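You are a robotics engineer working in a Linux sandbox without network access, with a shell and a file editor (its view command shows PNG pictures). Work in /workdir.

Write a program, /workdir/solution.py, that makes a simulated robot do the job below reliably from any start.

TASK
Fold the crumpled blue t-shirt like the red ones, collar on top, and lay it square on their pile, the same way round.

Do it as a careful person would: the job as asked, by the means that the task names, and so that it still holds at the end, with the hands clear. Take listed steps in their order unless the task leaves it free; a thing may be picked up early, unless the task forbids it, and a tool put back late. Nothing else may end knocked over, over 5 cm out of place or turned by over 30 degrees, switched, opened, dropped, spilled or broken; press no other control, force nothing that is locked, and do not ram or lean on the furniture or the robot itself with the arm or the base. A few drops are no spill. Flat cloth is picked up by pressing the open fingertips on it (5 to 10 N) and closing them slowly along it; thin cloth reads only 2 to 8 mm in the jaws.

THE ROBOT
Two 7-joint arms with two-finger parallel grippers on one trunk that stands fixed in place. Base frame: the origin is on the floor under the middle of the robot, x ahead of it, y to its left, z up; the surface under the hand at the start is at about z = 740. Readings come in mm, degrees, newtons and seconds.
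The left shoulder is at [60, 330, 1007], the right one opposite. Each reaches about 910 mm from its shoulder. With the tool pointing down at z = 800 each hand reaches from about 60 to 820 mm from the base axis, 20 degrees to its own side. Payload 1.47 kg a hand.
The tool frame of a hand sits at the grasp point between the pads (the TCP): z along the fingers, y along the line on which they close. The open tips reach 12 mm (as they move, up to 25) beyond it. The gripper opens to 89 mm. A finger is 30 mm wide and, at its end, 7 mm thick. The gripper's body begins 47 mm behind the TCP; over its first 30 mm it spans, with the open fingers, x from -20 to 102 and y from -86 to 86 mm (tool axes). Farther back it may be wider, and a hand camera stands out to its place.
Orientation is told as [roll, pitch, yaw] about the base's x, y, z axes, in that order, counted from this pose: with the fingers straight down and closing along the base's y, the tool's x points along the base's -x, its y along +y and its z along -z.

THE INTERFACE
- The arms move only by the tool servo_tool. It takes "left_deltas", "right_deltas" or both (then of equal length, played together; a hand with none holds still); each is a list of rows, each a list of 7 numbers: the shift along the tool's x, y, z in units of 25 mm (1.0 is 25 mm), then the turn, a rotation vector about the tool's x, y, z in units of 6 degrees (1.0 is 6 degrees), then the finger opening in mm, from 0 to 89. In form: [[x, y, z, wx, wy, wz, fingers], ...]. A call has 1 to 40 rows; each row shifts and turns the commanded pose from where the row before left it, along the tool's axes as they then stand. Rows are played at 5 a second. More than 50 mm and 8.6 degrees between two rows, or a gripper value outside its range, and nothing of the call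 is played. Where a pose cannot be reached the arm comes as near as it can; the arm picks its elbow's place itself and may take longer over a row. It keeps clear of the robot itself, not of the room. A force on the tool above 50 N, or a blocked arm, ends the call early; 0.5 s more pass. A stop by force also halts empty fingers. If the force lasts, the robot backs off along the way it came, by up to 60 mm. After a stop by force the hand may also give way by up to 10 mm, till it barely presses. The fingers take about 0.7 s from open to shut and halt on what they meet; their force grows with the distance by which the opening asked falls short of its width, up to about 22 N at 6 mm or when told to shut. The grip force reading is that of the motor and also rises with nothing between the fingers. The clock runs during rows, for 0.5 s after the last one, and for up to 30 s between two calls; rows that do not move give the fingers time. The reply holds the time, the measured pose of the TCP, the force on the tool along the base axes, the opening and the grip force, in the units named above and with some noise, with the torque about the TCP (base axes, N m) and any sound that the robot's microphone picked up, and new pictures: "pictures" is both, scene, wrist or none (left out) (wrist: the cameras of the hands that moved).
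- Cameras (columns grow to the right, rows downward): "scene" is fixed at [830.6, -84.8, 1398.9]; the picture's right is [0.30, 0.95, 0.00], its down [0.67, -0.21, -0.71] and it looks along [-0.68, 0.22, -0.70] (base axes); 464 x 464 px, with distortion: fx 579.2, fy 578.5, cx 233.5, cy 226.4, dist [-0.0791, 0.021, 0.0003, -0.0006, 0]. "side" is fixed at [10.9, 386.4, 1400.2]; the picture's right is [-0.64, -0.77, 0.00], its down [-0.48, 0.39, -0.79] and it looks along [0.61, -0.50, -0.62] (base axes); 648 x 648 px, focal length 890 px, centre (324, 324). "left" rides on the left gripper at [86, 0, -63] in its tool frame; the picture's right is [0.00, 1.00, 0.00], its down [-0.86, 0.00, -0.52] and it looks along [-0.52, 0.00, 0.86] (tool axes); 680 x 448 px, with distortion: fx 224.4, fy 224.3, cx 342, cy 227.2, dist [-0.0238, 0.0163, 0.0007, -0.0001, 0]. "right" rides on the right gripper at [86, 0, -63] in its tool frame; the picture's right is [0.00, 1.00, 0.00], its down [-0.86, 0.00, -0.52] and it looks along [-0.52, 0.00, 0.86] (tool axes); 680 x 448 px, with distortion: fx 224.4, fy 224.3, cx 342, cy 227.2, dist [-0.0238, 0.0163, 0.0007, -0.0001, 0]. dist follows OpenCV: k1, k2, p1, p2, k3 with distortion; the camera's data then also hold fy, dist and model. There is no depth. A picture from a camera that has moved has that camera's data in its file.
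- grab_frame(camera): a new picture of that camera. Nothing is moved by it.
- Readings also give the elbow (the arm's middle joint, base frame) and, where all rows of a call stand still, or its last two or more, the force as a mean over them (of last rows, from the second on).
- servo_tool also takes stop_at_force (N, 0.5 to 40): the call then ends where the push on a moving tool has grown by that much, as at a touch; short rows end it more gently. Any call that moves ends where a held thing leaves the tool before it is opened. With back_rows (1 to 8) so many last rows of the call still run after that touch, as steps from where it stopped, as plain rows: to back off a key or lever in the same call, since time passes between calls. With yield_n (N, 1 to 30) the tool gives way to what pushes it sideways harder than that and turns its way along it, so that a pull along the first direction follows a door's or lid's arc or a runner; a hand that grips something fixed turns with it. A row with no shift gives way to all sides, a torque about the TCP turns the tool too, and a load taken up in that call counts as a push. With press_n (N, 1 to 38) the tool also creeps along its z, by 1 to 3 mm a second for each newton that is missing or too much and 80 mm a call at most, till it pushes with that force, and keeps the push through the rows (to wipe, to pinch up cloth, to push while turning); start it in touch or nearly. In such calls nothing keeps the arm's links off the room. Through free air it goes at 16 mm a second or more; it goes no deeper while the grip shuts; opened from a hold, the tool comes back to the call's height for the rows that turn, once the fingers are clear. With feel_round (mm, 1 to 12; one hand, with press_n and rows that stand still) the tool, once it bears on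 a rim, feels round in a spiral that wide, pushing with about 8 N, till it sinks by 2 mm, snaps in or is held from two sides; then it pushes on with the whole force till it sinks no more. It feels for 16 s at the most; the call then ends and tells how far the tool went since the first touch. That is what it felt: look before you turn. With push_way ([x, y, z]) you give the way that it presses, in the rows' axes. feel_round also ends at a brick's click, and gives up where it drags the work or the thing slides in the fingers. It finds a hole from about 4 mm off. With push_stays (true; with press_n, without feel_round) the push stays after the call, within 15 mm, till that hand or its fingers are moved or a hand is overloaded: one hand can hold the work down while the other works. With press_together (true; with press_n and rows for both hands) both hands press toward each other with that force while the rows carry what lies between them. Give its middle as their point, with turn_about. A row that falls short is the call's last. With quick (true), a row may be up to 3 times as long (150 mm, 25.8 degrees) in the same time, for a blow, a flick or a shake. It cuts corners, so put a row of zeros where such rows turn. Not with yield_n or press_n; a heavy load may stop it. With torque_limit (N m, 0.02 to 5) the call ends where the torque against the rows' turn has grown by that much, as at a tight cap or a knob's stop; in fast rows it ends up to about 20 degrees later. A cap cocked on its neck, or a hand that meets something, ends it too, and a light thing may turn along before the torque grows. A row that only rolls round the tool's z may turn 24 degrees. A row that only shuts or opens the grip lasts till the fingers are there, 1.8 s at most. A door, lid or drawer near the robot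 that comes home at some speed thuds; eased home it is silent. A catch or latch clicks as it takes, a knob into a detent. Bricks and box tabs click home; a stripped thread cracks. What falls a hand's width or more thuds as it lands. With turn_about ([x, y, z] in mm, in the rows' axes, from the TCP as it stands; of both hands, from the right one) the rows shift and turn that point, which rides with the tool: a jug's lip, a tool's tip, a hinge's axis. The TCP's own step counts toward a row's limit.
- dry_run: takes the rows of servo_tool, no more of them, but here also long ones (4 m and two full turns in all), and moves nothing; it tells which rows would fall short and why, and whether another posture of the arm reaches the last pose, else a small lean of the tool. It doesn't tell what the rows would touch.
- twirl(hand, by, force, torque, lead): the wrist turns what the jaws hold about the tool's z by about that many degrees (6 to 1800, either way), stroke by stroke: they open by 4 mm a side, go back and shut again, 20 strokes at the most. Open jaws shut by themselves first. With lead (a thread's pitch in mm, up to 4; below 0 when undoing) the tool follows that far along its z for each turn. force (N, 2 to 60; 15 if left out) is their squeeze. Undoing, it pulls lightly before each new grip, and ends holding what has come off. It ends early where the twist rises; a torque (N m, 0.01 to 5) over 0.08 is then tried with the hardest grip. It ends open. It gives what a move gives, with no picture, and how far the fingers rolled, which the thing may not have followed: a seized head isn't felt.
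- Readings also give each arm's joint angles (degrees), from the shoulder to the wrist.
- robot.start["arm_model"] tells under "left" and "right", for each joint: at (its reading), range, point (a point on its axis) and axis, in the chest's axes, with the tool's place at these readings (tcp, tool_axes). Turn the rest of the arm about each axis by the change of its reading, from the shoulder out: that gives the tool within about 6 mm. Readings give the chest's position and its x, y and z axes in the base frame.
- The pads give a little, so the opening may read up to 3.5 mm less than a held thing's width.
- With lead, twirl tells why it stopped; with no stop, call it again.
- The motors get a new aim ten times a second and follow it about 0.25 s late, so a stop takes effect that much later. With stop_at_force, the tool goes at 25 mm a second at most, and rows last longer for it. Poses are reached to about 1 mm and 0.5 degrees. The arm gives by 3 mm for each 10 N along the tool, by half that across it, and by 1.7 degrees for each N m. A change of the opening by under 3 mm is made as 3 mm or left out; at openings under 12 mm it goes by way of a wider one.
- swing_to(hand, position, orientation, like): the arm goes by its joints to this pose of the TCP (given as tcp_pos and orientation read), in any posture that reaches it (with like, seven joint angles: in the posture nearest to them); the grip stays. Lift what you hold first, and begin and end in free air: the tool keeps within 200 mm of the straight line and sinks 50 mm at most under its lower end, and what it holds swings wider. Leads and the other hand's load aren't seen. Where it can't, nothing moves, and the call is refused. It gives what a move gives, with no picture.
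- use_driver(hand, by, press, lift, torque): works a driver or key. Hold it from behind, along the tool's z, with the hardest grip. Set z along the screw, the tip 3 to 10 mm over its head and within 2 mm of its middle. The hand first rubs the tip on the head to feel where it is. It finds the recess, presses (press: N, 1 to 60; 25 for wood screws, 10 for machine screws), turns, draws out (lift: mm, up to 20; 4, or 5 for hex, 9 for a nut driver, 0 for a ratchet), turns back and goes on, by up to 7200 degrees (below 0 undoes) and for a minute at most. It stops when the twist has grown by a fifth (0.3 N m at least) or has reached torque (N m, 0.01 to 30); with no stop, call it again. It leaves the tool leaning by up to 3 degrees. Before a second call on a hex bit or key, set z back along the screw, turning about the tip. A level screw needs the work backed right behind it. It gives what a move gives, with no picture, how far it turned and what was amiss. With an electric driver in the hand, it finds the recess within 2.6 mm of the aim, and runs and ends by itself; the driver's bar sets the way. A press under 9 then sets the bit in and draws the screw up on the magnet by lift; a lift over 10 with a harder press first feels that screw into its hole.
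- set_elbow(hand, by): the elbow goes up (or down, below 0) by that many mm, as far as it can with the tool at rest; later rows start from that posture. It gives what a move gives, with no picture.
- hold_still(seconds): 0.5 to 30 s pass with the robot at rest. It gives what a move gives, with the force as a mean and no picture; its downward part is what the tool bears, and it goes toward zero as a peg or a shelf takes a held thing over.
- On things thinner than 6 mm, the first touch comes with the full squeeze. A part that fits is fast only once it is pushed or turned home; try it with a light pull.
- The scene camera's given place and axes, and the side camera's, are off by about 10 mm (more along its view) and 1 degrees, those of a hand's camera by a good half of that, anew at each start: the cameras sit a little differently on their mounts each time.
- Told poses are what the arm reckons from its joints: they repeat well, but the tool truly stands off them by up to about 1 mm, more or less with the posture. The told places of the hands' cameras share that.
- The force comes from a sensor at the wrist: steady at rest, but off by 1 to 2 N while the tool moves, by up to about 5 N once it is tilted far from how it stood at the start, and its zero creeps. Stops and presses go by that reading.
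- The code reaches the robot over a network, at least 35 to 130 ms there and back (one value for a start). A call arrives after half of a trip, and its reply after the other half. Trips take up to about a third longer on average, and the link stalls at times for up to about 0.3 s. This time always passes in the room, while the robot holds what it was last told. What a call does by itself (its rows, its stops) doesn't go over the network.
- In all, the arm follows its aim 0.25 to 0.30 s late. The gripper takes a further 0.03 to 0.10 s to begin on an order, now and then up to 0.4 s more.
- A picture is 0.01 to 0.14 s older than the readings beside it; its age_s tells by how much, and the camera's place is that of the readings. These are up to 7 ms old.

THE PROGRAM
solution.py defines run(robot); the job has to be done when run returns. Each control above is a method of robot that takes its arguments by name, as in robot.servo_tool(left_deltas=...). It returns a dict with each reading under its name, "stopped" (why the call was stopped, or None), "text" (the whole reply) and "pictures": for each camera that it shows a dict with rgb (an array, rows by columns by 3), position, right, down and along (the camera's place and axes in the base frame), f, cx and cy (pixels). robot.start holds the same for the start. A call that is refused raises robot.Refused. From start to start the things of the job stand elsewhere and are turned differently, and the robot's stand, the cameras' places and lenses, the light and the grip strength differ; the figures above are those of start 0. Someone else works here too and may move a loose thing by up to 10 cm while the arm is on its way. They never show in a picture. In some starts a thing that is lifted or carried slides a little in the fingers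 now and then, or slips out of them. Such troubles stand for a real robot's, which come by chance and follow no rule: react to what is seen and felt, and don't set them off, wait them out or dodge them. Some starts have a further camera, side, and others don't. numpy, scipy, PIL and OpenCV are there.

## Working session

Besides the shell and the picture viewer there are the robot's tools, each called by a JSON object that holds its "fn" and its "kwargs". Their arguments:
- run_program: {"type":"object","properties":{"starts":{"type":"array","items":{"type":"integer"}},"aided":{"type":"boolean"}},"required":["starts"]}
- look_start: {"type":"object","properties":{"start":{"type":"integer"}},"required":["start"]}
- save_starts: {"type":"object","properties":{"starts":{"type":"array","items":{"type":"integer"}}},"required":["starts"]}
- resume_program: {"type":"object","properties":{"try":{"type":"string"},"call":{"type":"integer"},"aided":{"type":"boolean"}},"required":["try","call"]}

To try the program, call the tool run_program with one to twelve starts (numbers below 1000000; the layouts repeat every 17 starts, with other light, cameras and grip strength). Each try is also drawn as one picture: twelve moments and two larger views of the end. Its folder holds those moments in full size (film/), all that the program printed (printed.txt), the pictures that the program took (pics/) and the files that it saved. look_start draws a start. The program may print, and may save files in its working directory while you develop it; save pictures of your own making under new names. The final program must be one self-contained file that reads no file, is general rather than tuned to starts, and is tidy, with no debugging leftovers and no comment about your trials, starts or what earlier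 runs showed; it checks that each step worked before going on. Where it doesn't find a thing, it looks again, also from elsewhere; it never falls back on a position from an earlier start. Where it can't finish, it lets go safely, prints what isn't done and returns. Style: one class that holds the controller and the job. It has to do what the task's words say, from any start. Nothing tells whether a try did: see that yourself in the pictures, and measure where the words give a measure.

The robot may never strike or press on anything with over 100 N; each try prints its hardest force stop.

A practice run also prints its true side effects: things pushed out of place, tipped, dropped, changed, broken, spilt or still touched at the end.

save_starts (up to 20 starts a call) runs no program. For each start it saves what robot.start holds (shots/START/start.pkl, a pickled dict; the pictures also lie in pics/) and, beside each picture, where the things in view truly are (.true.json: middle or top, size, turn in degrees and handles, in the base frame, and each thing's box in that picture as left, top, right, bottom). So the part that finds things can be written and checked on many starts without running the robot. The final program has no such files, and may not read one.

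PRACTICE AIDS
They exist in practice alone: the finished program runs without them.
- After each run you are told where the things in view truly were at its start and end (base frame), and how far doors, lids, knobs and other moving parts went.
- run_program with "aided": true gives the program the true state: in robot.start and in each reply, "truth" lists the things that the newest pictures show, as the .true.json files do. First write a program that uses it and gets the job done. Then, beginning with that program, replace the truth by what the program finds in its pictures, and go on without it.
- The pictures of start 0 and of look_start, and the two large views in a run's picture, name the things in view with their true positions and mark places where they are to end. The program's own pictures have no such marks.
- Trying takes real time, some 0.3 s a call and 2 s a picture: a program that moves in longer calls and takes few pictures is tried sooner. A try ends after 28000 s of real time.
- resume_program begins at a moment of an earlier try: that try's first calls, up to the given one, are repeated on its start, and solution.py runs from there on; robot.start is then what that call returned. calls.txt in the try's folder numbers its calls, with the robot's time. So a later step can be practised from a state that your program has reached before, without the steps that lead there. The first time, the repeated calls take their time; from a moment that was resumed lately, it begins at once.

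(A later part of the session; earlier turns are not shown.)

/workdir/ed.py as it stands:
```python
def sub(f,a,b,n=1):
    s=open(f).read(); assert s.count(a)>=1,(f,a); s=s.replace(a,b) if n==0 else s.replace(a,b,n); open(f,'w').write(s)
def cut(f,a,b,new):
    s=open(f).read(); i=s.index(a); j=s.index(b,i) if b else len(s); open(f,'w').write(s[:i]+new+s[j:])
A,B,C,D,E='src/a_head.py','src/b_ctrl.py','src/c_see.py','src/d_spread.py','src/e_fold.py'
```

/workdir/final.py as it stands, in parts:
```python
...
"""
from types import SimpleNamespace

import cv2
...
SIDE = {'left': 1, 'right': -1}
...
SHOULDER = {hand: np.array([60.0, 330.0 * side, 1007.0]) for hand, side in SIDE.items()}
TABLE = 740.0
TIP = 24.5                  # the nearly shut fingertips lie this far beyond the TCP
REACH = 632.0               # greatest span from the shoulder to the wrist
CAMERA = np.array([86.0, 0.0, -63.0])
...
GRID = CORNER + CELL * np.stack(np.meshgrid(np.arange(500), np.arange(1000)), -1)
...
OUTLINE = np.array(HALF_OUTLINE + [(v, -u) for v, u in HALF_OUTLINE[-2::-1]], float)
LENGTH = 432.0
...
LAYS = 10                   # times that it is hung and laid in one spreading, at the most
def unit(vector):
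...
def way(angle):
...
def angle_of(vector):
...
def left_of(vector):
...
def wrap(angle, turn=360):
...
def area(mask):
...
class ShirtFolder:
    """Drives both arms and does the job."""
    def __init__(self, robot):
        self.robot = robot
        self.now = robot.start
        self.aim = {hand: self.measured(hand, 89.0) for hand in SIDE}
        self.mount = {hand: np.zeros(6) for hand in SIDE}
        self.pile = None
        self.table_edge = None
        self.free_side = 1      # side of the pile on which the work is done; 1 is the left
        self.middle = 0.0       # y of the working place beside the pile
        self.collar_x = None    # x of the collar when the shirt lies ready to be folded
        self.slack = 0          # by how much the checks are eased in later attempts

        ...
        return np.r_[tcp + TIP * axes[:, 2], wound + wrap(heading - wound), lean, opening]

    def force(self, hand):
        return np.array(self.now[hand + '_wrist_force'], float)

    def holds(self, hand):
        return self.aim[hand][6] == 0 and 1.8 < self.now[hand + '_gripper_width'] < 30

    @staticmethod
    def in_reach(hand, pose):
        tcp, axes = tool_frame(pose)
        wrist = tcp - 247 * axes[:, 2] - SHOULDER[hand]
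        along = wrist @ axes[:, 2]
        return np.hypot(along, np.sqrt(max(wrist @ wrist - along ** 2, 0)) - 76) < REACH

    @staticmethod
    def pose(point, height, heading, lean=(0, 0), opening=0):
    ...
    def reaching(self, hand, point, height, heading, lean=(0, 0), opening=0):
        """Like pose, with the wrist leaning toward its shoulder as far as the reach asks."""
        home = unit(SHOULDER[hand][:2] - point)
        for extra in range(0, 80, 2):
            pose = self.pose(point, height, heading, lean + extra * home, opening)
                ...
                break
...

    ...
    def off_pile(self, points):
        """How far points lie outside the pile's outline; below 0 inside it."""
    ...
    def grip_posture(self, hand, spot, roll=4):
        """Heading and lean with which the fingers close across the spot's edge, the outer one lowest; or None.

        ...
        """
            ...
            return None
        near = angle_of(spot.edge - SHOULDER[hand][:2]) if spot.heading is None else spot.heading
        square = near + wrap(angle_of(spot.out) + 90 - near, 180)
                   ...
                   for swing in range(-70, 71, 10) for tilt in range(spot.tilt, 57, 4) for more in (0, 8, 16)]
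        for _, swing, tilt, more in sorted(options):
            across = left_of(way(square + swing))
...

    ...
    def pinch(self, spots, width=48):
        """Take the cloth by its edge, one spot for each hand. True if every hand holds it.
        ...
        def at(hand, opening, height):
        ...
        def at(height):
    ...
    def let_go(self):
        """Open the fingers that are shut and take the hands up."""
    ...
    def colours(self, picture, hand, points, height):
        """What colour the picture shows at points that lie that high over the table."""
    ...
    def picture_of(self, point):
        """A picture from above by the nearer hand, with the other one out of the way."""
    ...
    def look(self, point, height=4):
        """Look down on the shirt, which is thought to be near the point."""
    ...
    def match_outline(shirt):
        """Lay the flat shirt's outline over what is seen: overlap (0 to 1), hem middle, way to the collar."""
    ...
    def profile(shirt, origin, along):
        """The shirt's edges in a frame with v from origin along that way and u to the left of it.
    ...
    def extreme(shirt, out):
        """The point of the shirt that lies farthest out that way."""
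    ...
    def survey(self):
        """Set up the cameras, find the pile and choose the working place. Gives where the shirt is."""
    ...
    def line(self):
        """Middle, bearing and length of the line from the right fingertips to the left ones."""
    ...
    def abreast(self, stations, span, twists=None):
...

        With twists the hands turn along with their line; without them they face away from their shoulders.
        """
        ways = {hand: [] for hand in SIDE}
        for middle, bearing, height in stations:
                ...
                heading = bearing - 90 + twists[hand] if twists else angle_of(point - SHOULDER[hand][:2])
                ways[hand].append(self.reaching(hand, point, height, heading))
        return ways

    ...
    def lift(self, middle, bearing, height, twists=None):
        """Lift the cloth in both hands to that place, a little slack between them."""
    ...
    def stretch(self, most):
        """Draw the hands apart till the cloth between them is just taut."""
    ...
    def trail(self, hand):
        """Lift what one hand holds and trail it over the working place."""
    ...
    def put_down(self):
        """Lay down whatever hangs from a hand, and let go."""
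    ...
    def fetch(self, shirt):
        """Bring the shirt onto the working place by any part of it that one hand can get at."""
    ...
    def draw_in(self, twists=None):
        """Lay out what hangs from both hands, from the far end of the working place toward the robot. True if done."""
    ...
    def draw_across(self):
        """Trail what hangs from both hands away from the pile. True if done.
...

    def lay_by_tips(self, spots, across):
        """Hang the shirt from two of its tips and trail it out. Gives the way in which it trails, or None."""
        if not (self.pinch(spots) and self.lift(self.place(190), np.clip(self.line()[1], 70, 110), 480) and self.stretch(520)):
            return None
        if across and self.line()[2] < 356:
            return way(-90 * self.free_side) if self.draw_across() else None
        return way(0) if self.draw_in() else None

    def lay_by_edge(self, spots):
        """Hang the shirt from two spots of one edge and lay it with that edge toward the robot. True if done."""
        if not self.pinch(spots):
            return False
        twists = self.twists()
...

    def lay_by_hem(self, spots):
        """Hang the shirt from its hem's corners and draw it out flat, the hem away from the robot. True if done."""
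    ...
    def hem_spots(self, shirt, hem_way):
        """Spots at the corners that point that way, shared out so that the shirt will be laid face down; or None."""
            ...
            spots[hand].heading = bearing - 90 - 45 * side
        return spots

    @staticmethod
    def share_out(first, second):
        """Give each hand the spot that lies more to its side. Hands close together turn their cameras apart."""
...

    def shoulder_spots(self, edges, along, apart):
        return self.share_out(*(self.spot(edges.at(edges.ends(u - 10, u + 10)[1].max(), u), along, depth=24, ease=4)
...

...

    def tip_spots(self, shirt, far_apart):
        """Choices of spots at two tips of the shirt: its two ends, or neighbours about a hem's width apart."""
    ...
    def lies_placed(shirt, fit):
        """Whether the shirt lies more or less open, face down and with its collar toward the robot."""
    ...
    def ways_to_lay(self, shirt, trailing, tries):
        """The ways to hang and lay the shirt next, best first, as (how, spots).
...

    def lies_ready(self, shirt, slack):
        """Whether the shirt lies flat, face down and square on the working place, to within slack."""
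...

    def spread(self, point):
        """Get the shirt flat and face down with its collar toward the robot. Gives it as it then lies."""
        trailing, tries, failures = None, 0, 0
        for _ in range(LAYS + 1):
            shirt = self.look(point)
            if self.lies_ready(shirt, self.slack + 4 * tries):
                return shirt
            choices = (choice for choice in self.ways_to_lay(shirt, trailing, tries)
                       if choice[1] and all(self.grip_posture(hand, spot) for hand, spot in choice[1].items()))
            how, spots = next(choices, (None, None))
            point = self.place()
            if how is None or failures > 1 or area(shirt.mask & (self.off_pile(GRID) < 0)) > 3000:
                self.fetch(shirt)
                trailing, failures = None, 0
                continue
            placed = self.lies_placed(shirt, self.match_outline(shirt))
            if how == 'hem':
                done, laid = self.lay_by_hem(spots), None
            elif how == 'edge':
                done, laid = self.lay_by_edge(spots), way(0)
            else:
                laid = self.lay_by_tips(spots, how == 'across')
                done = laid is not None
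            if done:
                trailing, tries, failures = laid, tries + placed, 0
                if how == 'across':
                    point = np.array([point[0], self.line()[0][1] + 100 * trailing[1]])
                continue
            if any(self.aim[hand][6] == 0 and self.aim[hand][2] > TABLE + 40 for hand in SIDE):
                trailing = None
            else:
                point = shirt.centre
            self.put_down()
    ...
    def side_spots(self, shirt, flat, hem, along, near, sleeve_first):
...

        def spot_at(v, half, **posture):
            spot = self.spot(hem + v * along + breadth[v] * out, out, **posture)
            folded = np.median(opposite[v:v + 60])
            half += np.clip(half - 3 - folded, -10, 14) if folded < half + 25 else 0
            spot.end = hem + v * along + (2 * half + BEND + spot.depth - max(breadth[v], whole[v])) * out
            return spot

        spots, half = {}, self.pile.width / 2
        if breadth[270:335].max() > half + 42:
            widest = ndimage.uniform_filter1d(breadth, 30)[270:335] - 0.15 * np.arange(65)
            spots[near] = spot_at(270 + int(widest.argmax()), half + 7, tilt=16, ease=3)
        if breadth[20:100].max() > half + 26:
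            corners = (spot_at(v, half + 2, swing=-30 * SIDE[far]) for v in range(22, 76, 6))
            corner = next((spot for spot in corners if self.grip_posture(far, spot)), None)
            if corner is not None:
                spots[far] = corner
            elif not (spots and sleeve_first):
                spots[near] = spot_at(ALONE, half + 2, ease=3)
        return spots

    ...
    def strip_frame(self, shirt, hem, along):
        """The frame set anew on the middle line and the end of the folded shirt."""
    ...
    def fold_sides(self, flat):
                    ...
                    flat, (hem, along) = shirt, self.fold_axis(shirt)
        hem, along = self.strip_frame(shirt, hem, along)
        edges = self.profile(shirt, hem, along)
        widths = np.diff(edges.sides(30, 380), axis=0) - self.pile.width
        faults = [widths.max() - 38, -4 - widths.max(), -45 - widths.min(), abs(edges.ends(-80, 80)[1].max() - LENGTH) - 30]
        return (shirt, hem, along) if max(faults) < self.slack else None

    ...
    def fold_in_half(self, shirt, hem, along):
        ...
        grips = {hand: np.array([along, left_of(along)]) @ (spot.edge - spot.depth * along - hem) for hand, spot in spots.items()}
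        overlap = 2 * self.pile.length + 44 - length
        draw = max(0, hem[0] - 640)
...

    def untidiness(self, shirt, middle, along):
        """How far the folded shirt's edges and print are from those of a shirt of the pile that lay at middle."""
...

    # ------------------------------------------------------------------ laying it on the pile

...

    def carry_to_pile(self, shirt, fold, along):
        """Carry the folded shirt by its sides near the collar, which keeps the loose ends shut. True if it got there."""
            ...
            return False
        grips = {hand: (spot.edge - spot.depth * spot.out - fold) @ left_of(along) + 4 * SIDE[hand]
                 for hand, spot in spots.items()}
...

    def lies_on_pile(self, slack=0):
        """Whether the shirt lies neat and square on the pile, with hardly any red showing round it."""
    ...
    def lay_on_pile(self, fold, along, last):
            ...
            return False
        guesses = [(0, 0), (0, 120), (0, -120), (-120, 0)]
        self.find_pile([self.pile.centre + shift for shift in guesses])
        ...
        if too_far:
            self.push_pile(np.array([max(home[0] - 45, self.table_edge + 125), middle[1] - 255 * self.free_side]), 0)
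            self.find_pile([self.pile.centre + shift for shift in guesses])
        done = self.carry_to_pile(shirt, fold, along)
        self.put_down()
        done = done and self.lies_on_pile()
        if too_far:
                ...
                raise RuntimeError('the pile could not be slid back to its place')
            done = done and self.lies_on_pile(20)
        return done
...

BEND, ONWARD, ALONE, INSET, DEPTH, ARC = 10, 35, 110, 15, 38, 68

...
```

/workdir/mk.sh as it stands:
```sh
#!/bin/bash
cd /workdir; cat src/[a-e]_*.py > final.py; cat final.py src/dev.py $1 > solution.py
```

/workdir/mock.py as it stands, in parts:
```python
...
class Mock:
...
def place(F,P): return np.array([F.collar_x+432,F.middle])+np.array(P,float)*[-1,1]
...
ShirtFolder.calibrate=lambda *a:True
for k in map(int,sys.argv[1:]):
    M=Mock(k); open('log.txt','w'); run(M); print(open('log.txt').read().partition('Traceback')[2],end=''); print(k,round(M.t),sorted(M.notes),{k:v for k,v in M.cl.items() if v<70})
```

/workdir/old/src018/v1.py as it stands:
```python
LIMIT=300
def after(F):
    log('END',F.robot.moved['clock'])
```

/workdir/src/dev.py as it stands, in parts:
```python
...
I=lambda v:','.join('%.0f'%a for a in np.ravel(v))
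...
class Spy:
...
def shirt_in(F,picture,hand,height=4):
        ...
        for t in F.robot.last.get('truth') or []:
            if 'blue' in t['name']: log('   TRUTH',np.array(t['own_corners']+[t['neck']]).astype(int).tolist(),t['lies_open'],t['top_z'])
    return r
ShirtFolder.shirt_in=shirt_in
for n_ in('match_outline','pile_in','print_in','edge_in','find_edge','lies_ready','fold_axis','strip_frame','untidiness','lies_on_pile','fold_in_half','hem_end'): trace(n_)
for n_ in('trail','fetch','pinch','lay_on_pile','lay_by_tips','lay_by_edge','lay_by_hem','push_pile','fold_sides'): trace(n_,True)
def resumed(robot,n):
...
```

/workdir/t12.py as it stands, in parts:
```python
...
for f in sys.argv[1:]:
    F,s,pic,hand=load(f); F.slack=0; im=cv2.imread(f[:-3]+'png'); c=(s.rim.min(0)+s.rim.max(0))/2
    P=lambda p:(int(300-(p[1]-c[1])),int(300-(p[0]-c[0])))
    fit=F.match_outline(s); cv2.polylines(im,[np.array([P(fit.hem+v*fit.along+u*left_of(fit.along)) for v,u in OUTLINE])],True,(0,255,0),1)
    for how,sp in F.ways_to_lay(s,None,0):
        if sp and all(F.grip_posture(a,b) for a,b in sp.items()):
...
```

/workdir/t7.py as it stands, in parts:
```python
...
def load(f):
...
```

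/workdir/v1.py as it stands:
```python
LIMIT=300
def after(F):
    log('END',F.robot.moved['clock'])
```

View /workdir/v/m.png

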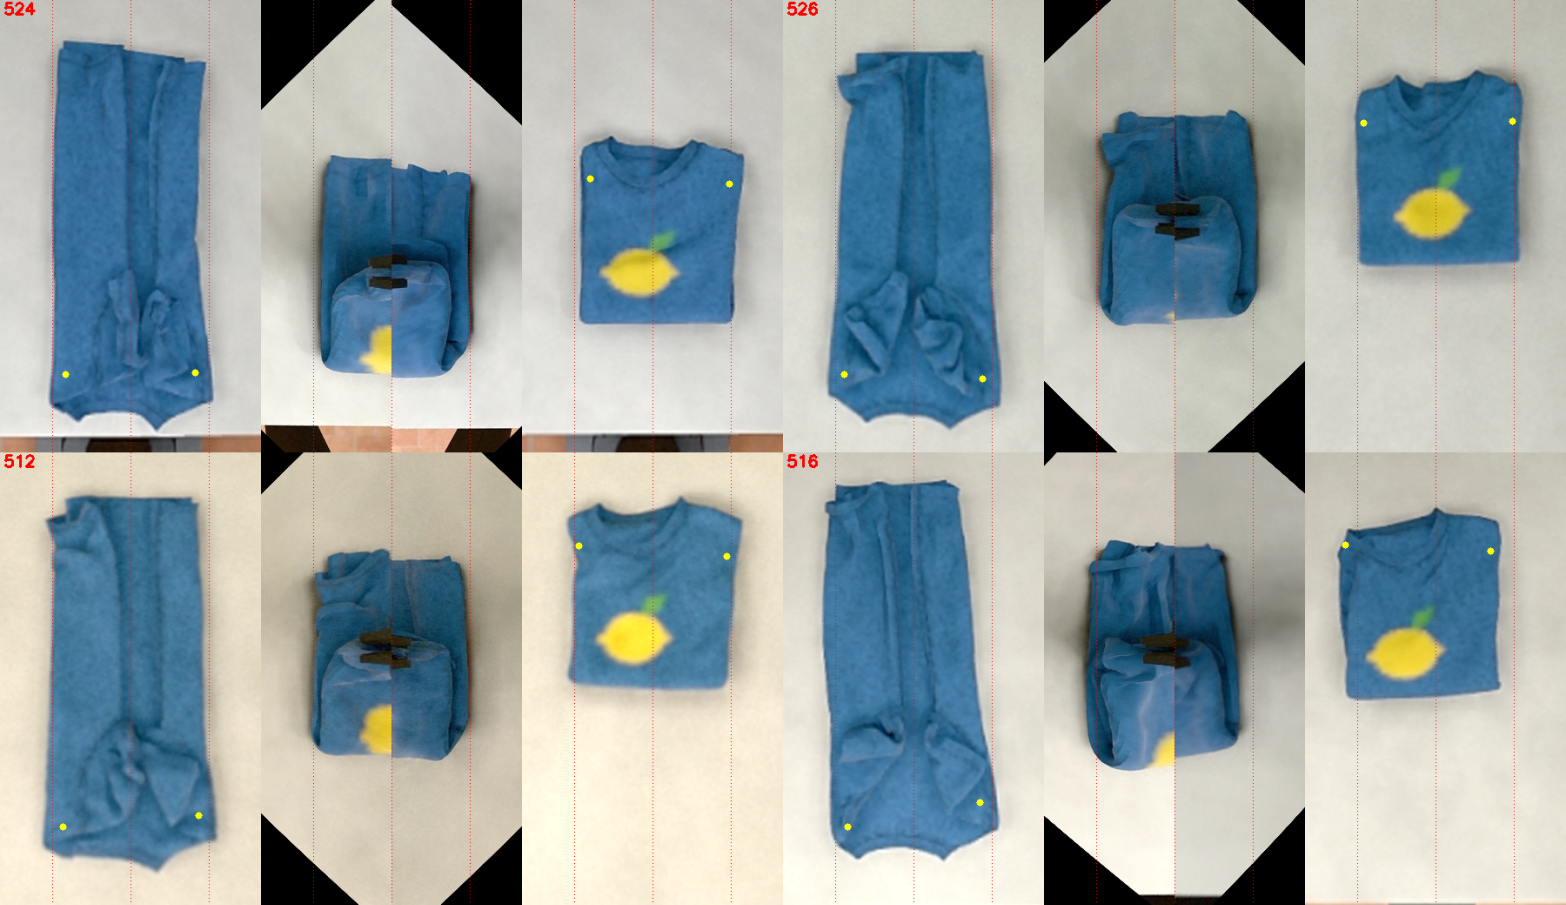

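```bash
cd /workdir && cat > e11.py <<'EOF'
from ed import *
# --- control
sub(A,"REACH = 632.0               # greatest span from the shoulder to the wrist","REACH = 245.0, 632.0        # least and greatest span from the shoulder to the wrist\nTWIST = 166.0               # greatest turn of a hand from facing away from its shoulder")
sub(B,"        return np.hypot(along, np.sqrt(max(wrist @ wrist - along ** 2, 0)) - 76) < REACH\n",
"        across = np.sqrt(max(wrist @ wrist - along ** 2, 0))\n        return np.hypot(along, across) > REACH[0] and np.hypot(along, across - 76) < REACH[1]\n")
sub(B,'''        """Like pose, with the wrist leaning toward its shoulder as far as the reach asks."""
        home = unit(SHOULDER[hand][:2] - point)
''','''        """Like pose, with the wrist leaning toward its shoulder, or away from it, as far as the reach asks."""
        home = SHOULDER[hand][:2] - point
        home = unit(home) * (1 if np.linalg.norm(home) > 330 else -1)
''')
cut(B,"        near = angle_of(spot.edge - SHOULDER[hand][:2]) if spot.heading","        for _, swing, tilt, more in sorted",'''        ahead = angle_of(spot.edge - SHOULDER[hand][:2])
        wish = ahead if spot.heading is None else np.clip(spot.heading, ahead - TWIST + 90, ahead + TWIST - 90)
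        square = wish + wrap(angle_of(spot.out) + 90 - wish, 180)
        options = [(abs(swing - spot.swing) + 0.7 * (tilt - spot.tilt) + 0.6 * more, swing, tilt, more)
                   for swing in range(-70, 71, 10) for tilt in range(spot.tilt, 57, 4) for more in (0, 8, 16)
                   if abs(square + swing - ahead) <= TWIST]
''')
# --- spreading
sub(A,"from types import SimpleNamespace\n","from collections import Counter\nfrom types import SimpleNamespace\n")
sub(D,'''        With twists the hands turn along with their line; without them they face away from their shoulders.
''','''        With twists the hands turn along with their line; without them they face away from their
        shoulders. A hand that is behind the other leans back to make room for the other's arm.
''')
sub(D,"ways[hand].append(self.reaching(hand, point, height, heading))","ways[hand].append(self.reaching(hand, point, height, heading, (16 * min(0, side * way(bearing)[0]), 0)))")
cut(D,"    def lay_by_tips(","    def lay_by_edge(",'''    def lay_by_tips(self, spots, across):
        """Hang the shirt from two of its tips and trail it out. True if done."""
        if not (self.pinch(spots) and self.lift(self.place(190), np.clip(self.line()[1], 70, 110), 480) and self.stretch(520)):
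            return False
        span = self.line()[2]
        if across and span < 330:
            self.trailing = way(-90 * self.free_side)
            return self.draw_across()
        self.trailing = way(0) if span < 400 else None
        return self.draw_in()

''')
cut(D,"    def shoulder_spots(","    def tip_spots(",'''    def shoulder_spots(self, edges, along):
        places = np.clip(np.median(edges.sides(345, 365), 1) + [25, -25], -125, 125)
        return self.share_out(*(self.spot(edges.at(edges.ends(u - 10, u + 10)[1].max(), u), along, depth=24, ease=4)
                                for u in places))

    def flank_spots(self, edges, along, side, places, thick=3):
        """Spots at two places along one side."""
        breadth = side * edges.sides(0, 400)[int(side > 0)]
        near, far = sorted((self.spot(edges.at(v, side * breadth[v - 12:v + 13].max()), side * left_of(along),
                                      thick=thick, ease=3) for v in places), key=lambda spot: spot.edge[0])
        near.tilt = 16 if far.edge[0] - near.edge[0] > 200 else 0
        return self.share_out(near, far)

''')
cut(D,"    @staticmethod\n    def lies_placed(","    def lies_ready(",'''    def ways_to_lay(self, shirt, used):
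        """The ways to hang and lay the shirt next, best first, as (how, spots); used counts those taken so far.

        Hanging frees the edge opposite to the hands. So a shirt that lies open but not
        flat is taken by its shoulders, its better side and its hem in turn, one that is
        folded lengthwise by a long side, and any other by its tips.
        """
        fit = self.match_outline(shirt)
        centre, size, turn = cv2.minAreaRect(shirt.rim.astype(np.float32))
        if fit.overlap > 0.7:
            edges = self.profile(shirt, fit.hem, fit.along)
            breadths = np.abs(edges.sides(0, 340))
            better = 2 * (breadths[:, 30:200].min(1) + 0.3 * breadths[:, 200:].mean(1)).argmax() - 1
            hem = 'hem', self.hem_spots(shirt, -fit.along)
            flank = 'flank', self.flank_spots(edges, fit.along, better, (25, 320))
            placed = not shirt.face_up and fit.along[0] < -0.8
            if fit.overlap > 0.85 and not placed:
                yield from (hem, flank)
            elif placed and breadths[:, 250:].max(1).min() > 170:
                yield from sorted([('shoulders', self.shoulder_spots(edges, fit.along)), hem, flank], key=lambda c: used[c[0]])
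            else:
                yield from sorted([flank, hem], key=lambda choice: used[choice[0]])
        elif 395 < max(size) < 460 and min(size) < 310 and area(shirt.mask) > max(58000, 0.66 * np.prod(size)):
            along = way(180 + wrap(turn + 90 * (size[1] > size[0]), 180))
            edges = self.profile(shirt, centre - along * max(size) / 2, along)
            for side in (1, -1)[::1 if centre[1] > 0 else -1][::(-1) ** used['fold']]:
                yield 'fold', self.flank_spots(edges, along, side, (45, 360), thick=6)
        elif self.trailing is not None:
            yield 'trailing corners', self.hem_spots(shirt, self.trailing)
        bundle = area(shirt.mask) < 60000
        for far_apart in (bundle, not bundle):
            for spots in self.tip_spots(shirt, far_apart):
                yield 'ends' if bundle else 'tips', spots

''')
cut(D,"    def spread(",None,'''    def spread(self, point):
        """Get the shirt flat and face down with its collar toward the robot. Gives it as it then lies."""
        used, failures = Counter(), 0
        for _ in range(LAYS + 1):
            shirt = self.look(point)
            if self.lies_ready(shirt, self.slack + 3 * max(0, used['shoulders'] + used['flank'] + used['hem'] - 1)):
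                return shirt
            choices = (choice for choice in self.ways_to_lay(shirt, used)
                       if choice[1] and all(self.grip_posture(hand, spot) for hand, spot in choice[1].items()))
            how, spots = next(choices, (None, None))
            point, trailing, self.trailing = self.place(), self.trailing, None
            if how is None or failures > 1 or area(shirt.mask & (self.off_pile(GRID) < 0)) > 3000:
                self.fetch(shirt)
                failures = 0
                continue
            used[how] += 1
            if how in ('ends', 'tips'):
                done = self.lay_by_tips(spots, across=how == 'ends')
            else:
                done = self.lay_by_hem(spots) if how in ('hem', 'trailing corners') else self.lay_by_edge(spots)
            if done:
                failures = 0
                if self.trailing is not None:
                    point = np.array([point[0], self.line()[0][1] + 100 * self.trailing[1]])
                continue
            lifted = any(self.aim[hand][6] == 0 and self.aim[hand][2] > TABLE + 40 for hand in SIDE)
            point, self.trailing = (point, None) if lifted else (shirt.centre, trailing)
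            self.put_down()
            failures += 1
        raise RuntimeError('the shirt could not be spread out')

''')
sub(A,"        self.slack = 0 ","        self.trailing = None    # the way in which the free corners of the shirt were left to trail\n        self.slack = 0 ")
# --- folding
cut(E,"        def spot_at(v, half","        return spots\n",'''        def spot_at(v, half, **posture):
            spot = self.spot(hem + v * along + breadth[v] * out, out, **posture)
            spot.end = hem + v * along + (2 * half + BEND + spot.depth - max(breadth[v], whole[v])) * out
            return spot

        spots, half = {}, self.pile.width / 2
        folded = np.median(opposite[310:380])
        chest, waist = (np.clip(2 * half + 10 - folded, half, half + 12), half + 2) if folded < half + 30 else (half, half - 3)
        if breadth[270:335].max() > half + 34:
            widest = ndimage.uniform_filter1d(breadth, 30)[270:335] - 0.15 * np.arange(65)
            spots[near] = spot_at(270 + int(widest.argmax()), chest, tilt=16, ease=3)
        if breadth[20:100].max() > half + 16:
            corners = (spot_at(v, waist, swing=-30 * SIDE[far]) for v in range(22, 76, 6))
            corner = next((spot for spot in corners if self.grip_posture(far, spot)), None)
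            if corner is not None:
                spots[far] = corner
            elif not (spots and sleeve_first):
                spots[near] = spot_at(ALONE, waist, ease=3)
''')
cut(E,"        hem, along = self.strip_frame(shirt, hem, along)\n        edges = self.profile(shirt, hem, along)\n        widths","        return (shirt, hem, along) if",'''        lopsided = abs(np.median(self.profile(shirt, hem, along).sides(300, 380).mean(0)))
        hem, along = self.strip_frame(shirt, hem, along)
        edges = self.profile(shirt, hem, along)
        widths = np.diff(edges.sides(30, 380), axis=0) - self.pile.width
        faults = [widths.max() - 32, -8 - widths.max(), -45 - widths.min(), lopsided - 20,
                  abs(edges.ends(-80, 80)[1].max() - LENGTH) - 30]
''')
sub(E,"overlap = 2 * self.pile.length + 44 - length","overlap = 2 * self.pile.length + 56 - length")
cut(E,"    def untidiness(","    # ------------------------------------------------------------------ laying it on the pile",'''    def package(self, shirt, along):
        """The rectangle round the folded shirt, whose collar points about that way, and by how much it fails to be neat."""
        middle, size, turn = cv2.minAreaRect(GRID[shirt.mask].astype(np.float32))
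        along = way(angle_of(along) + wrap(turn - angle_of(along), 90))
        length, width = size if abs(along @ way(turn)) > 0.7 else size[::-1]
        edges = self.profile(shirt, middle - length / 2 * along, along)
        sides, fold = np.abs(edges.sides(24, length - 45)), edges.ends(24 - width / 2, width / 2 - 24)[0]
        faults = [abs(length - self.pile.length - 14) - 22, abs(width - self.pile.width - 12) - 22,
                  width / 2 - np.median(sides, 1).min() - 16, width / 2 - sides.min() - 28, np.median(fold) - 12, fold.max() - 24,
                  abs((shirt.mark - middle) @ left_of(along)) - 28 if shirt.face_up else np.inf]
        return SimpleNamespace(middle=np.array(middle), along=along, length=length, width=width, fault=max(faults))

    def open_up(self, shirt, along):
        """Hang the folded shirt from its collar, so that it falls open lengthwise, and trail it out again."""
        hand = 'left' if shirt.centre[1] > 0 else 'right'
        if self.pinch({hand: self.spot(self.extreme(shirt, along), along, depth=20, ease=3)}):
            self.trail(hand)

''')
cut(E,"    def lies_on_pile(","        guesses = [(0, 0), (0, 120)",'''    def lies_on_pile(self, before, slack=0):
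        """Whether the shirt lies square on the pile, as neat as before, with hardly any red showing round it."""
        picture, hand = self.picture_of(self.pile.centre)
        shirt = self.shirt_in(picture, hand, 58)
        if shirt is None:
            return False
        along = way(self.pile.angle)
        now = self.package(shirt, along)
        beyond = np.abs((shirt.rim - self.pile.centre) @ np.array([along, left_of(along)]).T).max(0)
        bare = self.colours(picture, hand, GRID, 34).red & ~ndimage.maximum_filter(shirt.mask, 27)
        bare &= (self.off_pile(GRID) < 120) & (GRID[..., 0] > self.table_edge + 30)
        faults = [now.fault - max(before.fault, 0) - 5, now.length - before.length - 14,
                  *(beyond - [self.pile.length / 2 + 29, self.pile.width / 2 + 28])]
        return area(bare) < 800 and max(faults) < slack

    def lay_on_pile(self, fold, along, last):
        """Lay the folded shirt on the pile if it is neat, or open it again. True if it then lies well there.

        A pile that is too far for both hands is slid nearer and then back to its place.
        """
        shirt = self.look(fold + along * self.pile.length / 2, 14)
        package = self.package(shirt, along)
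        if not last and package.fault > self.slack:
            self.open_up(shirt, package.along)
            return False
''')
sub(E,"middle[1] - 255 * self.free_side","package.middle[1] - 255 * self.free_side")
sub(E,"self.carry_to_pile(shirt, fold, along)\n        self.put_down()\n        done = done and self.lies_on_pile()","self.carry_to_pile(shirt, package)\n        self.put_down()\n        done = done and self.lies_on_pile(package, self.slack)")
sub(E,"self.lies_on_pile(20)","self.lies_on_pile(package, 20)")
cut(E,"    def carry_to_pile(","        grips = {hand: (spot.edge - spot.depth * spot.out - fold)",'''    def carry_to_pile(self, shirt, package):
        """Carry the folded shirt by its sides near the collar, which keeps the loose ends shut. True if it got there."""
        for _ in range(3):
            along, length = package.along, package.length
            fold, hang = package.middle - length / 2 * along, length - PK[0]
            edges = self.profile(shirt, fold, along)
            spots = {hand: self.spot(edges.at(hang, side * (side * edges.sides(hang - 12, hang + 12)).max()),
                                     side * left_of(along), depth=PK[1], thick=PK[2], heading=0, ease=PK[3])
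                     for hand, side in SIDE.items()}
            if self.pinch(spots, width=PK[4]):
                break
            self.let_go()
            shirt = self.look(shirt.centre, 14)
            package = self.package(shirt, along)
        else:
            return False
''')
sub(E,"BEND, ONWARD, ALONE,","PK = 78, 40, 15, 4, 64\nBEND, ONWARD, ALONE,")
sub('src/dev.py',"'untidiness',","'package',")
sub('src/dev.py',"'lay_by_edge',","'lay_by_edge','open_up',")
sub('src/dev.py',"t['lies_open'],t['top_z'])\n    return r","t['lies_open'],t['top_z'],np.array(t['corners']).astype(int).tolist())\n    return r")
sub('t12.py',"F.ways_to_lay(s,None,0)","F.ways_to_lay(s,Counter())")
sub('t12.py',"F.slack=0;","F.slack=0; F.trailing=None;")
EOF
python3 e11.py && ./mk.sh v1.py && V=25 python3 mock.py 0 1 2 3 5 8 9 11 14 15 2>&1 | tail -60
cat > t15.py <<'EOF'
# t15.py RUN : package measures at each look that shows a package
from t7 import *
import re
np.set_printoptions(precision=0,suppress=True,linewidth=220)
for f in sorted(sum((glob.glob(f'runs/{r}_start*/look_*.pkl') for r in sys.argv[1:]),[])):
    F,s,pic,hand=load(f)
    if not(s.face_up and area(s.mask)<52000 and int(f[-7:-4])>20): continue
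    p=F.package(s,way(0))
    if area(s.mask)/p.length/p.width<0.75: continue
    e=F.profile(s,p.middle-p.length/2*p.along,p.along); sides=np.abs(e.sides(24,p.length-45)); fold=e.ends(24-p.width/2,p.width/2-24)[0]
    print(f[5:-4],'%.0fx%.0f a%.1f'%(p.length,p.width,angle_of(p.along)),'fault %.0f'%p.fault,'out',p.width/2-np.median(sides,1),'notch',p.width/2-sides.min(1),'fold',np.median(fold),fold.max(),'print %.0f'%((s.mark-p.middle)@left_of(p.along)),'PILE' if np.linalg.norm(p.middle-F.pile.centre)<60 else '')
EOF
python3 t15.py 018 017 016
```

```text
Traceback (most recent call last):
  File "/workdir/e11.py", line 119, in <module>
    sub(A,"        self.slack = 0 ","        self.trailing = None    # the way in which the free corners of the shirt were left to trail\n        self.slack = 0 ")
    ~~~^^^^^^^^^^^^^^^^^^^^^^^^^^^^^^^^^^^^^^^^^^^^^^^^^^^^^^^^^^^^^^^^^^^^^^^^^^^^^^^^^^^^^^^^^^^^^^^^^^^^^^^^^^^^^^^^^^^^^^^^^^^^^^^^^^^^^^^^^^^^^^^^^^^^^^^^^^^^
  File "/workdir/ed.py", line 2, in sub
    s=open(f).read(); assert s.count(a)>=1,(f,a); s=s.replace(a,b) if n==0 else s.replace(a,b,n); open(f,'w').write(s)
                             ^^^^^^^^^^^^^
AssertionError: ('src/a_head.py', '        self.slack = 0 ')
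Traceback (most recent call last):
  File "/workdir/t15.py", line 8, in <module>
    p=F.package(s,way(0))
      ^^^^^^^^^
AttributeError: 'ShirtFolder' object has no attribute 'package'
```

```bash
cd /workdir && cp old/src018/{a_head,b_ctrl,c_see,d_spread,e_fold,dev}.py src/ && sed -i 's/^sub(A,"        self.slack = 0 "/sub(B,"        self.slack = 0 "/' e11.py && python3 e11.py && ./mk.sh v1.py && V=25 python3 mock.py 0 1 2 3 5 8 9 11 14 15 2>&1 | tail -60;  python3 t15.py 018 017 016
```

```text
0 113 ['fold_in_half:right twist-150', 'turn_in:right lean>50'] {'lay_by_tips': 48, 'lay_by_hem': 51, 'carry_to_pile': 42}
1 113 ['fold_in_half:right twist-150', 'turn_in:right lean>50'] {'lay_by_tips': 42, 'lay_by_hem': 37, 'carry_to_pile': 42}
2 113 ['fold_in_half:right twist-150'] {'lay_by_tips': 48, 'lay_by_hem': 50, 'carry_to_pile': 42}
lay_by_tips 17.2 -10 cam fore l 402,-187,1257 lean -24,13 r 655,-239,1258 lean -22,-3
lay_by_tips 17.4 4 cam fore l 403,-156,1234 lean -22,9 r 656,-206,1234 lean -20,-4
lay_by_tips 17.6 19 cam fore l 404,-124,1210 lean -19,4 r 657,-173,1211 lean -17,-4
3 138 ['fold_in_half:left twist140', 'fold_in_half:left twist150', 'turn_in:left far640'] {'lay_by_tips': -10, 'turn_in': 52, 'after turn_in': 44, 'carry_to_pile': 42}
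5 114 ['fold_in_half:right twist-150', 'fold_in_half:right twist-160', 'turn_in:left lean>50', 'turn_in:right lean>50'] {'lay_by_tips': 47, 'lay_by_hem': 51, 'carry_to_pile': 42}
8 114 ['fold_in_half:right twist-150', 'fold_in_half:right twist-160', 'turn_in:left lean>50', 'turn_in:right lean>50'] {'lay_by_tips': 46, 'lay_by_hem': 49, 'carry_to_pile': 42}
9 118 ['fold_in_half:right twist-150', 'fold_in_half:right twist-160'] {'lay_by_tips': 52, 'lay_by_hem': 26, 'after turn_in': 67, 'carry_to_pile': 42}
11 113 ['fold_in_half:left twist140', 'fold_in_half:right twist-150', 'turn_in:left lean>50', 'turn_in:right lean>50'] {'lay_by_tips': 32, 'turn_in': 42, 'carry_to_pile': 42}
14 114 ['fold_in_half:left twist140', 'fold_in_half:right twist-150'] {'lay_by_tips': 42, 'lay_by_hem': 37, 'carry_to_pile': 42}
15 113 ['fold_in_half:right twist-150', 'turn_in:right lean>50'] {'lay_by_tips': 47, 'lay_by_hem': 51, 'carry_to_pile': 42}
016_start222/look_065 214x247 a-3.6 fault 60 out [28.  7.] notch [32. 21.] fold 8.0 84.0 print 20 
016_start222/look_079 190x202 a0.0 fault 18 out [10.  6.] notch [20. 19.] fold 14.0 26.0 print -1 
016_start240/look_059 229x217 a1.8 fault 11 out [2. 0.] notch [39.  3.] fold 4.0 31.0 print 27 
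016_start240/look_073 248x227 a-4.8 fault 17 out [14.  2.] notch [34. 41.] fold 8.0 39.0 print 27 PILE
016_start313/look_065 216x204 a0.0 fault -6 out [ 4. 10.] notch [ 8. 20.] fold 2.0 16.0 print -0 
016_start354/look_060 222x188 a0.0 fault -11 out [0. 0.] notch [2. 2.] fold 1.0 4.0 print 9 
016_start354/look_071 224x190 a0.7 fault -10 out [3. 4.] notch [4. 9.] fold 2.0 7.0 print 9 PILE
016_start373/look_057 230x190 a0.0 fault -10 out [2. 6.] notch [12. 10.] fold 2.0 6.0 print 10 
016_start373/look_068 230x191 a2.4 fault -10 out [3. 4.] notch [10. 13.] fold 2.0 12.0 print 6 PILE
017_start409/look_067 222x207 a1.3 fault -2 out [2. 2.] notch [8. 5.] fold 2.0 8.0 print 26 
017_start409/look_071 226x210 a0.0 fault 0 out [2. 4.] notch [4. 6.] fold 0.0 4.0 print 24 
017_start410/look_068 234x206 a0.0 fault 2 out [18.  2.] notch [22. 14.] fold 0.0 4.0 print 13 
017_start410/look_075 240x210 a0.0 fault 4 out [20.  2.] notch [22. 16.] fold 2.0 6.0 print 13 
017_start411/look_061 225x213 a2.8 fault 3 out [15.  3.] notch [17.  7.] fold 1.0 2.0 print 20 
017_start411/look_154 226x205 a8.4 fault -5 out [4. 5.] notch [ 9. 16.] fold 2.0 10.0 print 17 
017_start413/look_149 222x182 a-8.8 fault -10 out [3. 4.] notch [6. 6.] fold 2.0 4.0 print -9 
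017_start417/look_065 236x216 a-2.9 fault 3 out [5. 3.] notch [31. 12.] fold 2.0 9.0 print 18 
017_start417/look_074 236x216 a0.0 fault 4 out [4. 1.] notch [26. 11.] fold -1.0 7.0 print 18 
017_start417/look_080 240x212 a0.0 fault 3 out [4. 4.] notch [28. 31.] fold 6.0 20.0 print 17 
017_start419/look_063 226x196 a0.0 fault 2 out [10.  2.] notch [30.  6.] fold 2.0 6.0 print 13 
017_start419/look_076 225x190 a-2.4 fault -2 out [4. 2.] notch [26.  3.] fold 2.0 9.0 print 12 PILE
017_start428/look_062 236x198 a0.0 fault -4 out [3. 2.] notch [23.  4.] fold 1.0 5.0 print 24 
017_start434/look_065 226x198 a0.0 fault 4 out [ 2. 20.] notch [ 8. 26.] fold 2.0 8.0 print -7 
018_start511/look_063 215x222 a4.9 fault 10 out [10.  7.] notch [13.  9.] fold 2.0 8.0 print 16 
018_start512/look_072 216x198 a0.0 fault -4 out [10.  6.] notch [16. 12.] fold 2.0 6.0 print 24 
018_start512/look_089 218x192 a0.0 fault -8 out [4. 4.] notch [8. 6.] fold 0.0 8.0 print 18 PILE
018_start514/look_079 222x187 a5.0 fault -9 out [1. 6.] notch [3. 8.] fold 3.0 8.0 print 10 
018_start514/look_094 220x184 a0.0 fault -10 out [4. 4.] notch [6. 6.] fold 2.0 10.0 print 11 PILE
018_start516/look_066 214x185 a2.0 fault -8 out [4. 1.] notch [9. 5.] fold 1.0 5.0 print 20 
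018_start516/look_082 210x184 a0.0 fault -4 out [6. 4.] notch [10.  8.] fold 0.0 10.0 print 20 PILE
018_start519/look_068 216x208 a0.0 fault -2 out [0. 5.] notch [ 6. 15.] fold 2.0 16.0 print -8 
018_start519/look_070 219x212 a1.2 fault 2 out [1. 4.] notch [ 5. 15.] fold 1.0 16.0 print -7 
018_start521/look_072 214x208 a0.0 fault -2 out [8. 6.] notch [10. 12.] fold 2.0 4.0 print 5 
018_start524/look_062 212x186 a0.0 fault -2 out [10.  2.] notch [12.  2.] fold 0.0 0.0 print 26 
018_start524/look_078 228x186 a0.0 fault -2 out [14.  6.] notch [22. 10.] fold 3.0 10.0 print 25 PILE
018_start525/look_062 214x198 a3.7 fault 1 out [6. 2.] notch [11. 10.] fold 3.0 6.0 print 29 
018_start526/look_068 222x190 a0.0 fault -12 out [4. 2.] notch [6. 4.] fold 0.0 4.0 print 7 
018_start526/look_084 218x184 a0.0 fault -10 out [2. 2.] notch [4. 6.] fold 0.0 4.0 print 6 PILE
```

```bash
cd /workdir && python3 - <<'EOF'
from ed import *
sub(D,", (16 * min(0, side * way(bearing)[0]), 0)))","))")
sub(D,'''        With twists the hands turn along with their line; without them they face away from their
        shoulders. A hand that is behind the other leans back to make room for the other's arm.
''','''        With twists the hands turn along with their line; without them they face away from their shoulders.
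''')
sub(E,"width / 2 - sides.min() - 28","width / 2 - sides.min() - 24")
s=open('mock.py').read()
s=s.replace("for k in map(int,sys.argv[1:]):\n","""def shape(F,kind):
    flat=OUTLINE.copy(); M.lemon=None; M.z=0
    if kind=='strip': flat[:,1]=np.clip(flat[:,1],-92,92)
    if kind=='foldL': flat[:,1]=np.clip(flat[:,1],-999,105)
    if kind=='foldR': flat[:,1]=np.clip(flat[:,1],-105,999)
    if kind in('strip','foldL','foldR'): M.shape=place(F,flat); return
    if kind=='up': M.shape=place(F,flat); M.lemon=place(F,[259,0]); return
    if kind=='back': M.shape=place(F,[432,0]-flat*[1,-1]); return
    sg=1 if 'P' in kind else -1; near=-85 if 'half' in kind else -200
    if 'half' in kind: flat[:,1]=np.clip(flat[:,1],-92,999)
    T=lambda P:np.c_[F.collar_x+40-near+P[:,1],F.middle+sg*(185-P[:,0])]
    M.shape=T(flat)
    if 'up' in kind: M.lemon=T(np.array([[259.,0]]))[0]
if os.environ.get('K'):
  for kind in os.environ['K'].split():
    for k in map(int,sys.argv[1:]):
        M=Mock(k); F=ShirtFolder(Spy(M)); F.robot.film=False; F.survey(); shape(F,kind); sh=F.look(F.place()); M.stage=kind
        how,spots=next(c for c in F.ways_to_lay(sh,Counter()) if c[1] and all(F.grip_posture(a,b) for a,b in c[1].items()))
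        ok=F.lay_by_hem(spots) if how=='hem' else F.lay_by_edge(spots)
        print(kind,k,how,ok,'%.2f'%F.match_outline(sh).overlap,[I(s.edge) for s in(spots['left'],spots['right'])],[n.split(':')[1] for n in sorted(M.notes)],min(M.cl.values()))
  sys.exit()
for k in map(int,sys.argv[1:]):
""")
open('mock.py','w').write(s)
EOF
./mk.sh v1.py; K="strip foldL foldR up back" V=20 python3 mock.py 0 3 9 11 14 2>&1 | tail -80
```

```text
foldL 3 hem True 0.81 ['784,-112', '786,-372'] [] 109
foldL 9 flank True 0.80 ['763,70', '469,1'] ['right lean>50'] 71
foldL 11 hem True 0.80 ['831,103', '832,-156'] [] 82
foldL 14 flank True 0.81 ['763,-157', '468,-225'] ['left lean>50'] 31
foldR 0 flank True 0.80 ['408,303', '703,234'] [] 63
foldR 3 flank True 0.81 ['468,12', '763,-58'] ['left lean>50'] 73
foldR 9 hem True 0.81 ['783,383', '782,124'] [] 116
foldR 11 hem True 0.81 ['832,156', '832,-104'] [] 83
foldR 14 flank True 0.81 ['469,225', '763,158'] ['right lean>50'] 30
up 0 flank True 0.97 ['701,-81', '406,-150'] [] 104
up 5.6 10 hand fore l 455,11,841 lean -2,3 r 777,-53,844 lean -27,22
up 6.4 11 hand fore l 455,10,824 lean -2,3 r 777,-53,827 lean -27,22
up 6.6 11 hand fore l 455,10,807 lean -2,3 r 777,-53,810 lean -27,22
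up 6.8 11 hand fore l 456,9,790 lean -2,3 r 777,-54,793 lean -27,22
up 7.0 12 hand fore l 456,9,774 lean -2,3 r 777,-54,777 lean -27,22
up 7.2 12 hand fore l 456,9,767 lean -2,3 r 777,-54,770 lean -27,22
up 7.4 12 hand fore l 456,9,764 lean -2,3 r 777,-54,768 lean -27,22
up 7.6 12 hand fore l 456,9,764 lean -2,3 r 777,-54,768 lean -27,22
up 8.4 8 off fore l 458,4,764 lean -2,3 r 773,-59,768 lean -27,22
up 8.6 4 off fore l 461,-2,764 lean -2,3 r 770,-63,768 lean -27,22
up 8.8 0 off fore l 464,-7,764 lean -2,3 r 766,-68,768 lean -27,22
up 9.0 -4 off fore l 467,-12,765 lean -2,3 r 763,-73,768 lean -27,22
up 9.2 -4 off fore l 467,-12,765 lean -2,3 r 763,-73,768 lean -27,22
up 9.4 -4 off fore l 467,-12,765 lean -2,3 r 763,-73,768 lean -27,22
up 10.2 -9 hand fore l 470,-13,795 lean -2,3 r 760,-73,798 lean -27,22
up 10.4 -14 hand fore l 473,-14,825 lean -2,3 r 757,-72,828 lean -27,22
up 10.6 -20 hand fore l 476,-14,855 lean -2,3 r 754,-71,858 lean -27,22
up 10.8 2 hand fore l 481,-15,878 lean -1,3 r 749,-90,881 lean -23,18
up 3 tips True 0.96 ['455,9', '786,-61'] ['left lean>50'] -20
up 5.4 17 fore hand l 777,66,845 lean -24,-20 r 452,1,841 lean -2,-3
up 6.2 17 fore hand l 777,66,828 lean -24,-20 r 453,2,824 lean -2,-3
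up 6.4 18 fore hand l 777,66,811 lean -24,-20 r 453,2,807 lean -2,-3
up 6.6 18 fore off l 776,67,794 lean -24,-20 r 453,2,790 lean -2,-3
up 6.8 18 fore off l 776,67,778 lean -24,-20 r 453,2,774 lean -2,-3
up 7.0 18 fore off l 776,67,771 lean -24,-20 r 453,2,767 lean -2,-3
up 7.2 18 fore off l 776,67,768 lean -24,-20 r 453,2,764 lean -2,-3
up 7.4 18 fore off l 776,67,768 lean -24,-20 r 453,2,764 lean -2,-3
up 8.2 14 fore off l 773,71,768 lean -24,-20 r 456,8,764 lean -2,-3
up 8.4 10 fore off l 769,76,768 lean -24,-20 r 458,13,764 lean -2,-3
up 8.6 6 fore off l 766,81,768 lean -24,-20 r 461,18,764 lean -2,-3
up 8.8 2 fore off l 762,86,769 lean -24,-20 r 464,24,765 lean -2,-3
up 9.0 2 fore off l 762,86,769 lean -24,-20 r 464,24,765 lean -2,-3
up 9.2 2 fore off l 762,86,769 lean -24,-20 r 464,24,765 lean -2,-3
up 10.0 -3 fore off l 759,85,799 lean -24,-20 r 467,24,795 lean -2,-3
up 10.2 -7 fore off l 756,85,829 lean -24,-20 r 470,25,825 lean -2,-3
up 10.4 -11 fore hand l 753,84,859 lean -24,-20 r 473,26,855 lean -2,-3
up 10.6 8 fore off l 749,102,881 lean -20,-16 r 478,26,878 lean -1,-3
up 9 tips True 0.97 ['784,73', '453,2'] ['right lean>50'] -11
up 11 tips True 0.96 ['833,154', '834,-154'] ['left lean>50', 'right lean>50'] 56
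up 14 flank True 0.97 ['760,-157', '465,-226'] [] 41
back 0 flank True 0.97 ['320,-81', '615,-150'] [] 99
back 5.6 -21 off upper l 372,-303,913 lean -40,3 r 676,-512,909 lean 0,-4
back 5.8 -23 off upper l 372,-373,844 lean -40,3 r 676,-442,841 lean 0,-4
back 6.6 -13 off upper l 372,-372,827 lean -40,3 r 676,-442,824 lean 0,-4
back 6.8 -3 off upper l 372,-371,810 lean -40,3 r 676,-442,807 lean 0,-4
back 7.0 7 off upper l 372,-370,793 lean -40,3 r 676,-441,790 lean 0,-4
back 7.2 17 off upper l 372,-370,777 lean -40,3 r 676,-441,774 lean 0,-4
back 10.4 9 off upper l 378,-347,799 lean -40,3 r 673,-417,796 lean 0,-4
back 10.6 -4 off upper l 381,-348,829 lean -40,3 r 670,-416,826 lean 0,-4
back 10.8 -17 off upper l 384,-349,859 lean -40,3 r 667,-415,856 lean 0,-4
back 11.0 -10 off upper l 393,-335,878 lean -34,4 r 666,-415,875 lean 0,-3
back 11.2 4 off upper l 403,-322,897 lean -28,4 r 665,-414,894 lean 0,-2
back 11.4 16 off fore l 412,-308,916 lean -22,5 r 664,-413,913 lean 0,-2
back 11.6 17 off fore l 422,-295,935 lean -16,6 r 662,-412,932 lean 0,-1
back 3 flank True 0.96 ['381,-372', '676,-442'] ['left lean>50'] -23
back 5.4 -2 upper off l 674,524,909 lean -0,4 r 370,313,913 lean -31,-7
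back 5.6 -19 upper off l 674,454,841 lean -0,4 r 370,383,845 lean -31,-7
back 6.4 -10 upper off l 674,453,824 lean -0,4 r 370,382,828 lean -31,-7
back 6.6 -1 upper off l 674,453,807 lean -0,4 r 370,382,811 lean -31,-7
back 6.8 8 upper off l 674,453,790 lean -0,4 r 370,382,794 lean -31,-7
back 7.0 17 upper off l 674,453,774 lean -0,4 r 370,382,778 lean -31,-7
back 10.2 17 upper off l 671,428,796 lean -0,4 r 380,360,800 lean -31,-7
back 10.4 5 upper off l 668,428,826 lean -0,4 r 383,360,830 lean -31,-7
back 10.6 -5 upper off l 665,427,856 lean -0,4 r 386,361,860 lean -31,-7
back 10.8 7 upper off l 664,426,879 lean -0,3 r 396,345,882 lean -26,-8
back 11.0 18 fore off l 663,425,901 lean -0,2 r 407,329,905 lean -21,-8
back 11.2 18 fore off l 661,423,924 lean -0,1 r 418,313,927 lean -16,-8
back 9 flank True 0.96 ['674,453', '379,384'] ['right lean>50'] -19
back 11 flank True 0.96 ['723,226', '428,157'] ['left lean>50', 'right lean>50'] 38
back 14 flank True 0.96 ['674,226', '379,158'] [] 58
```

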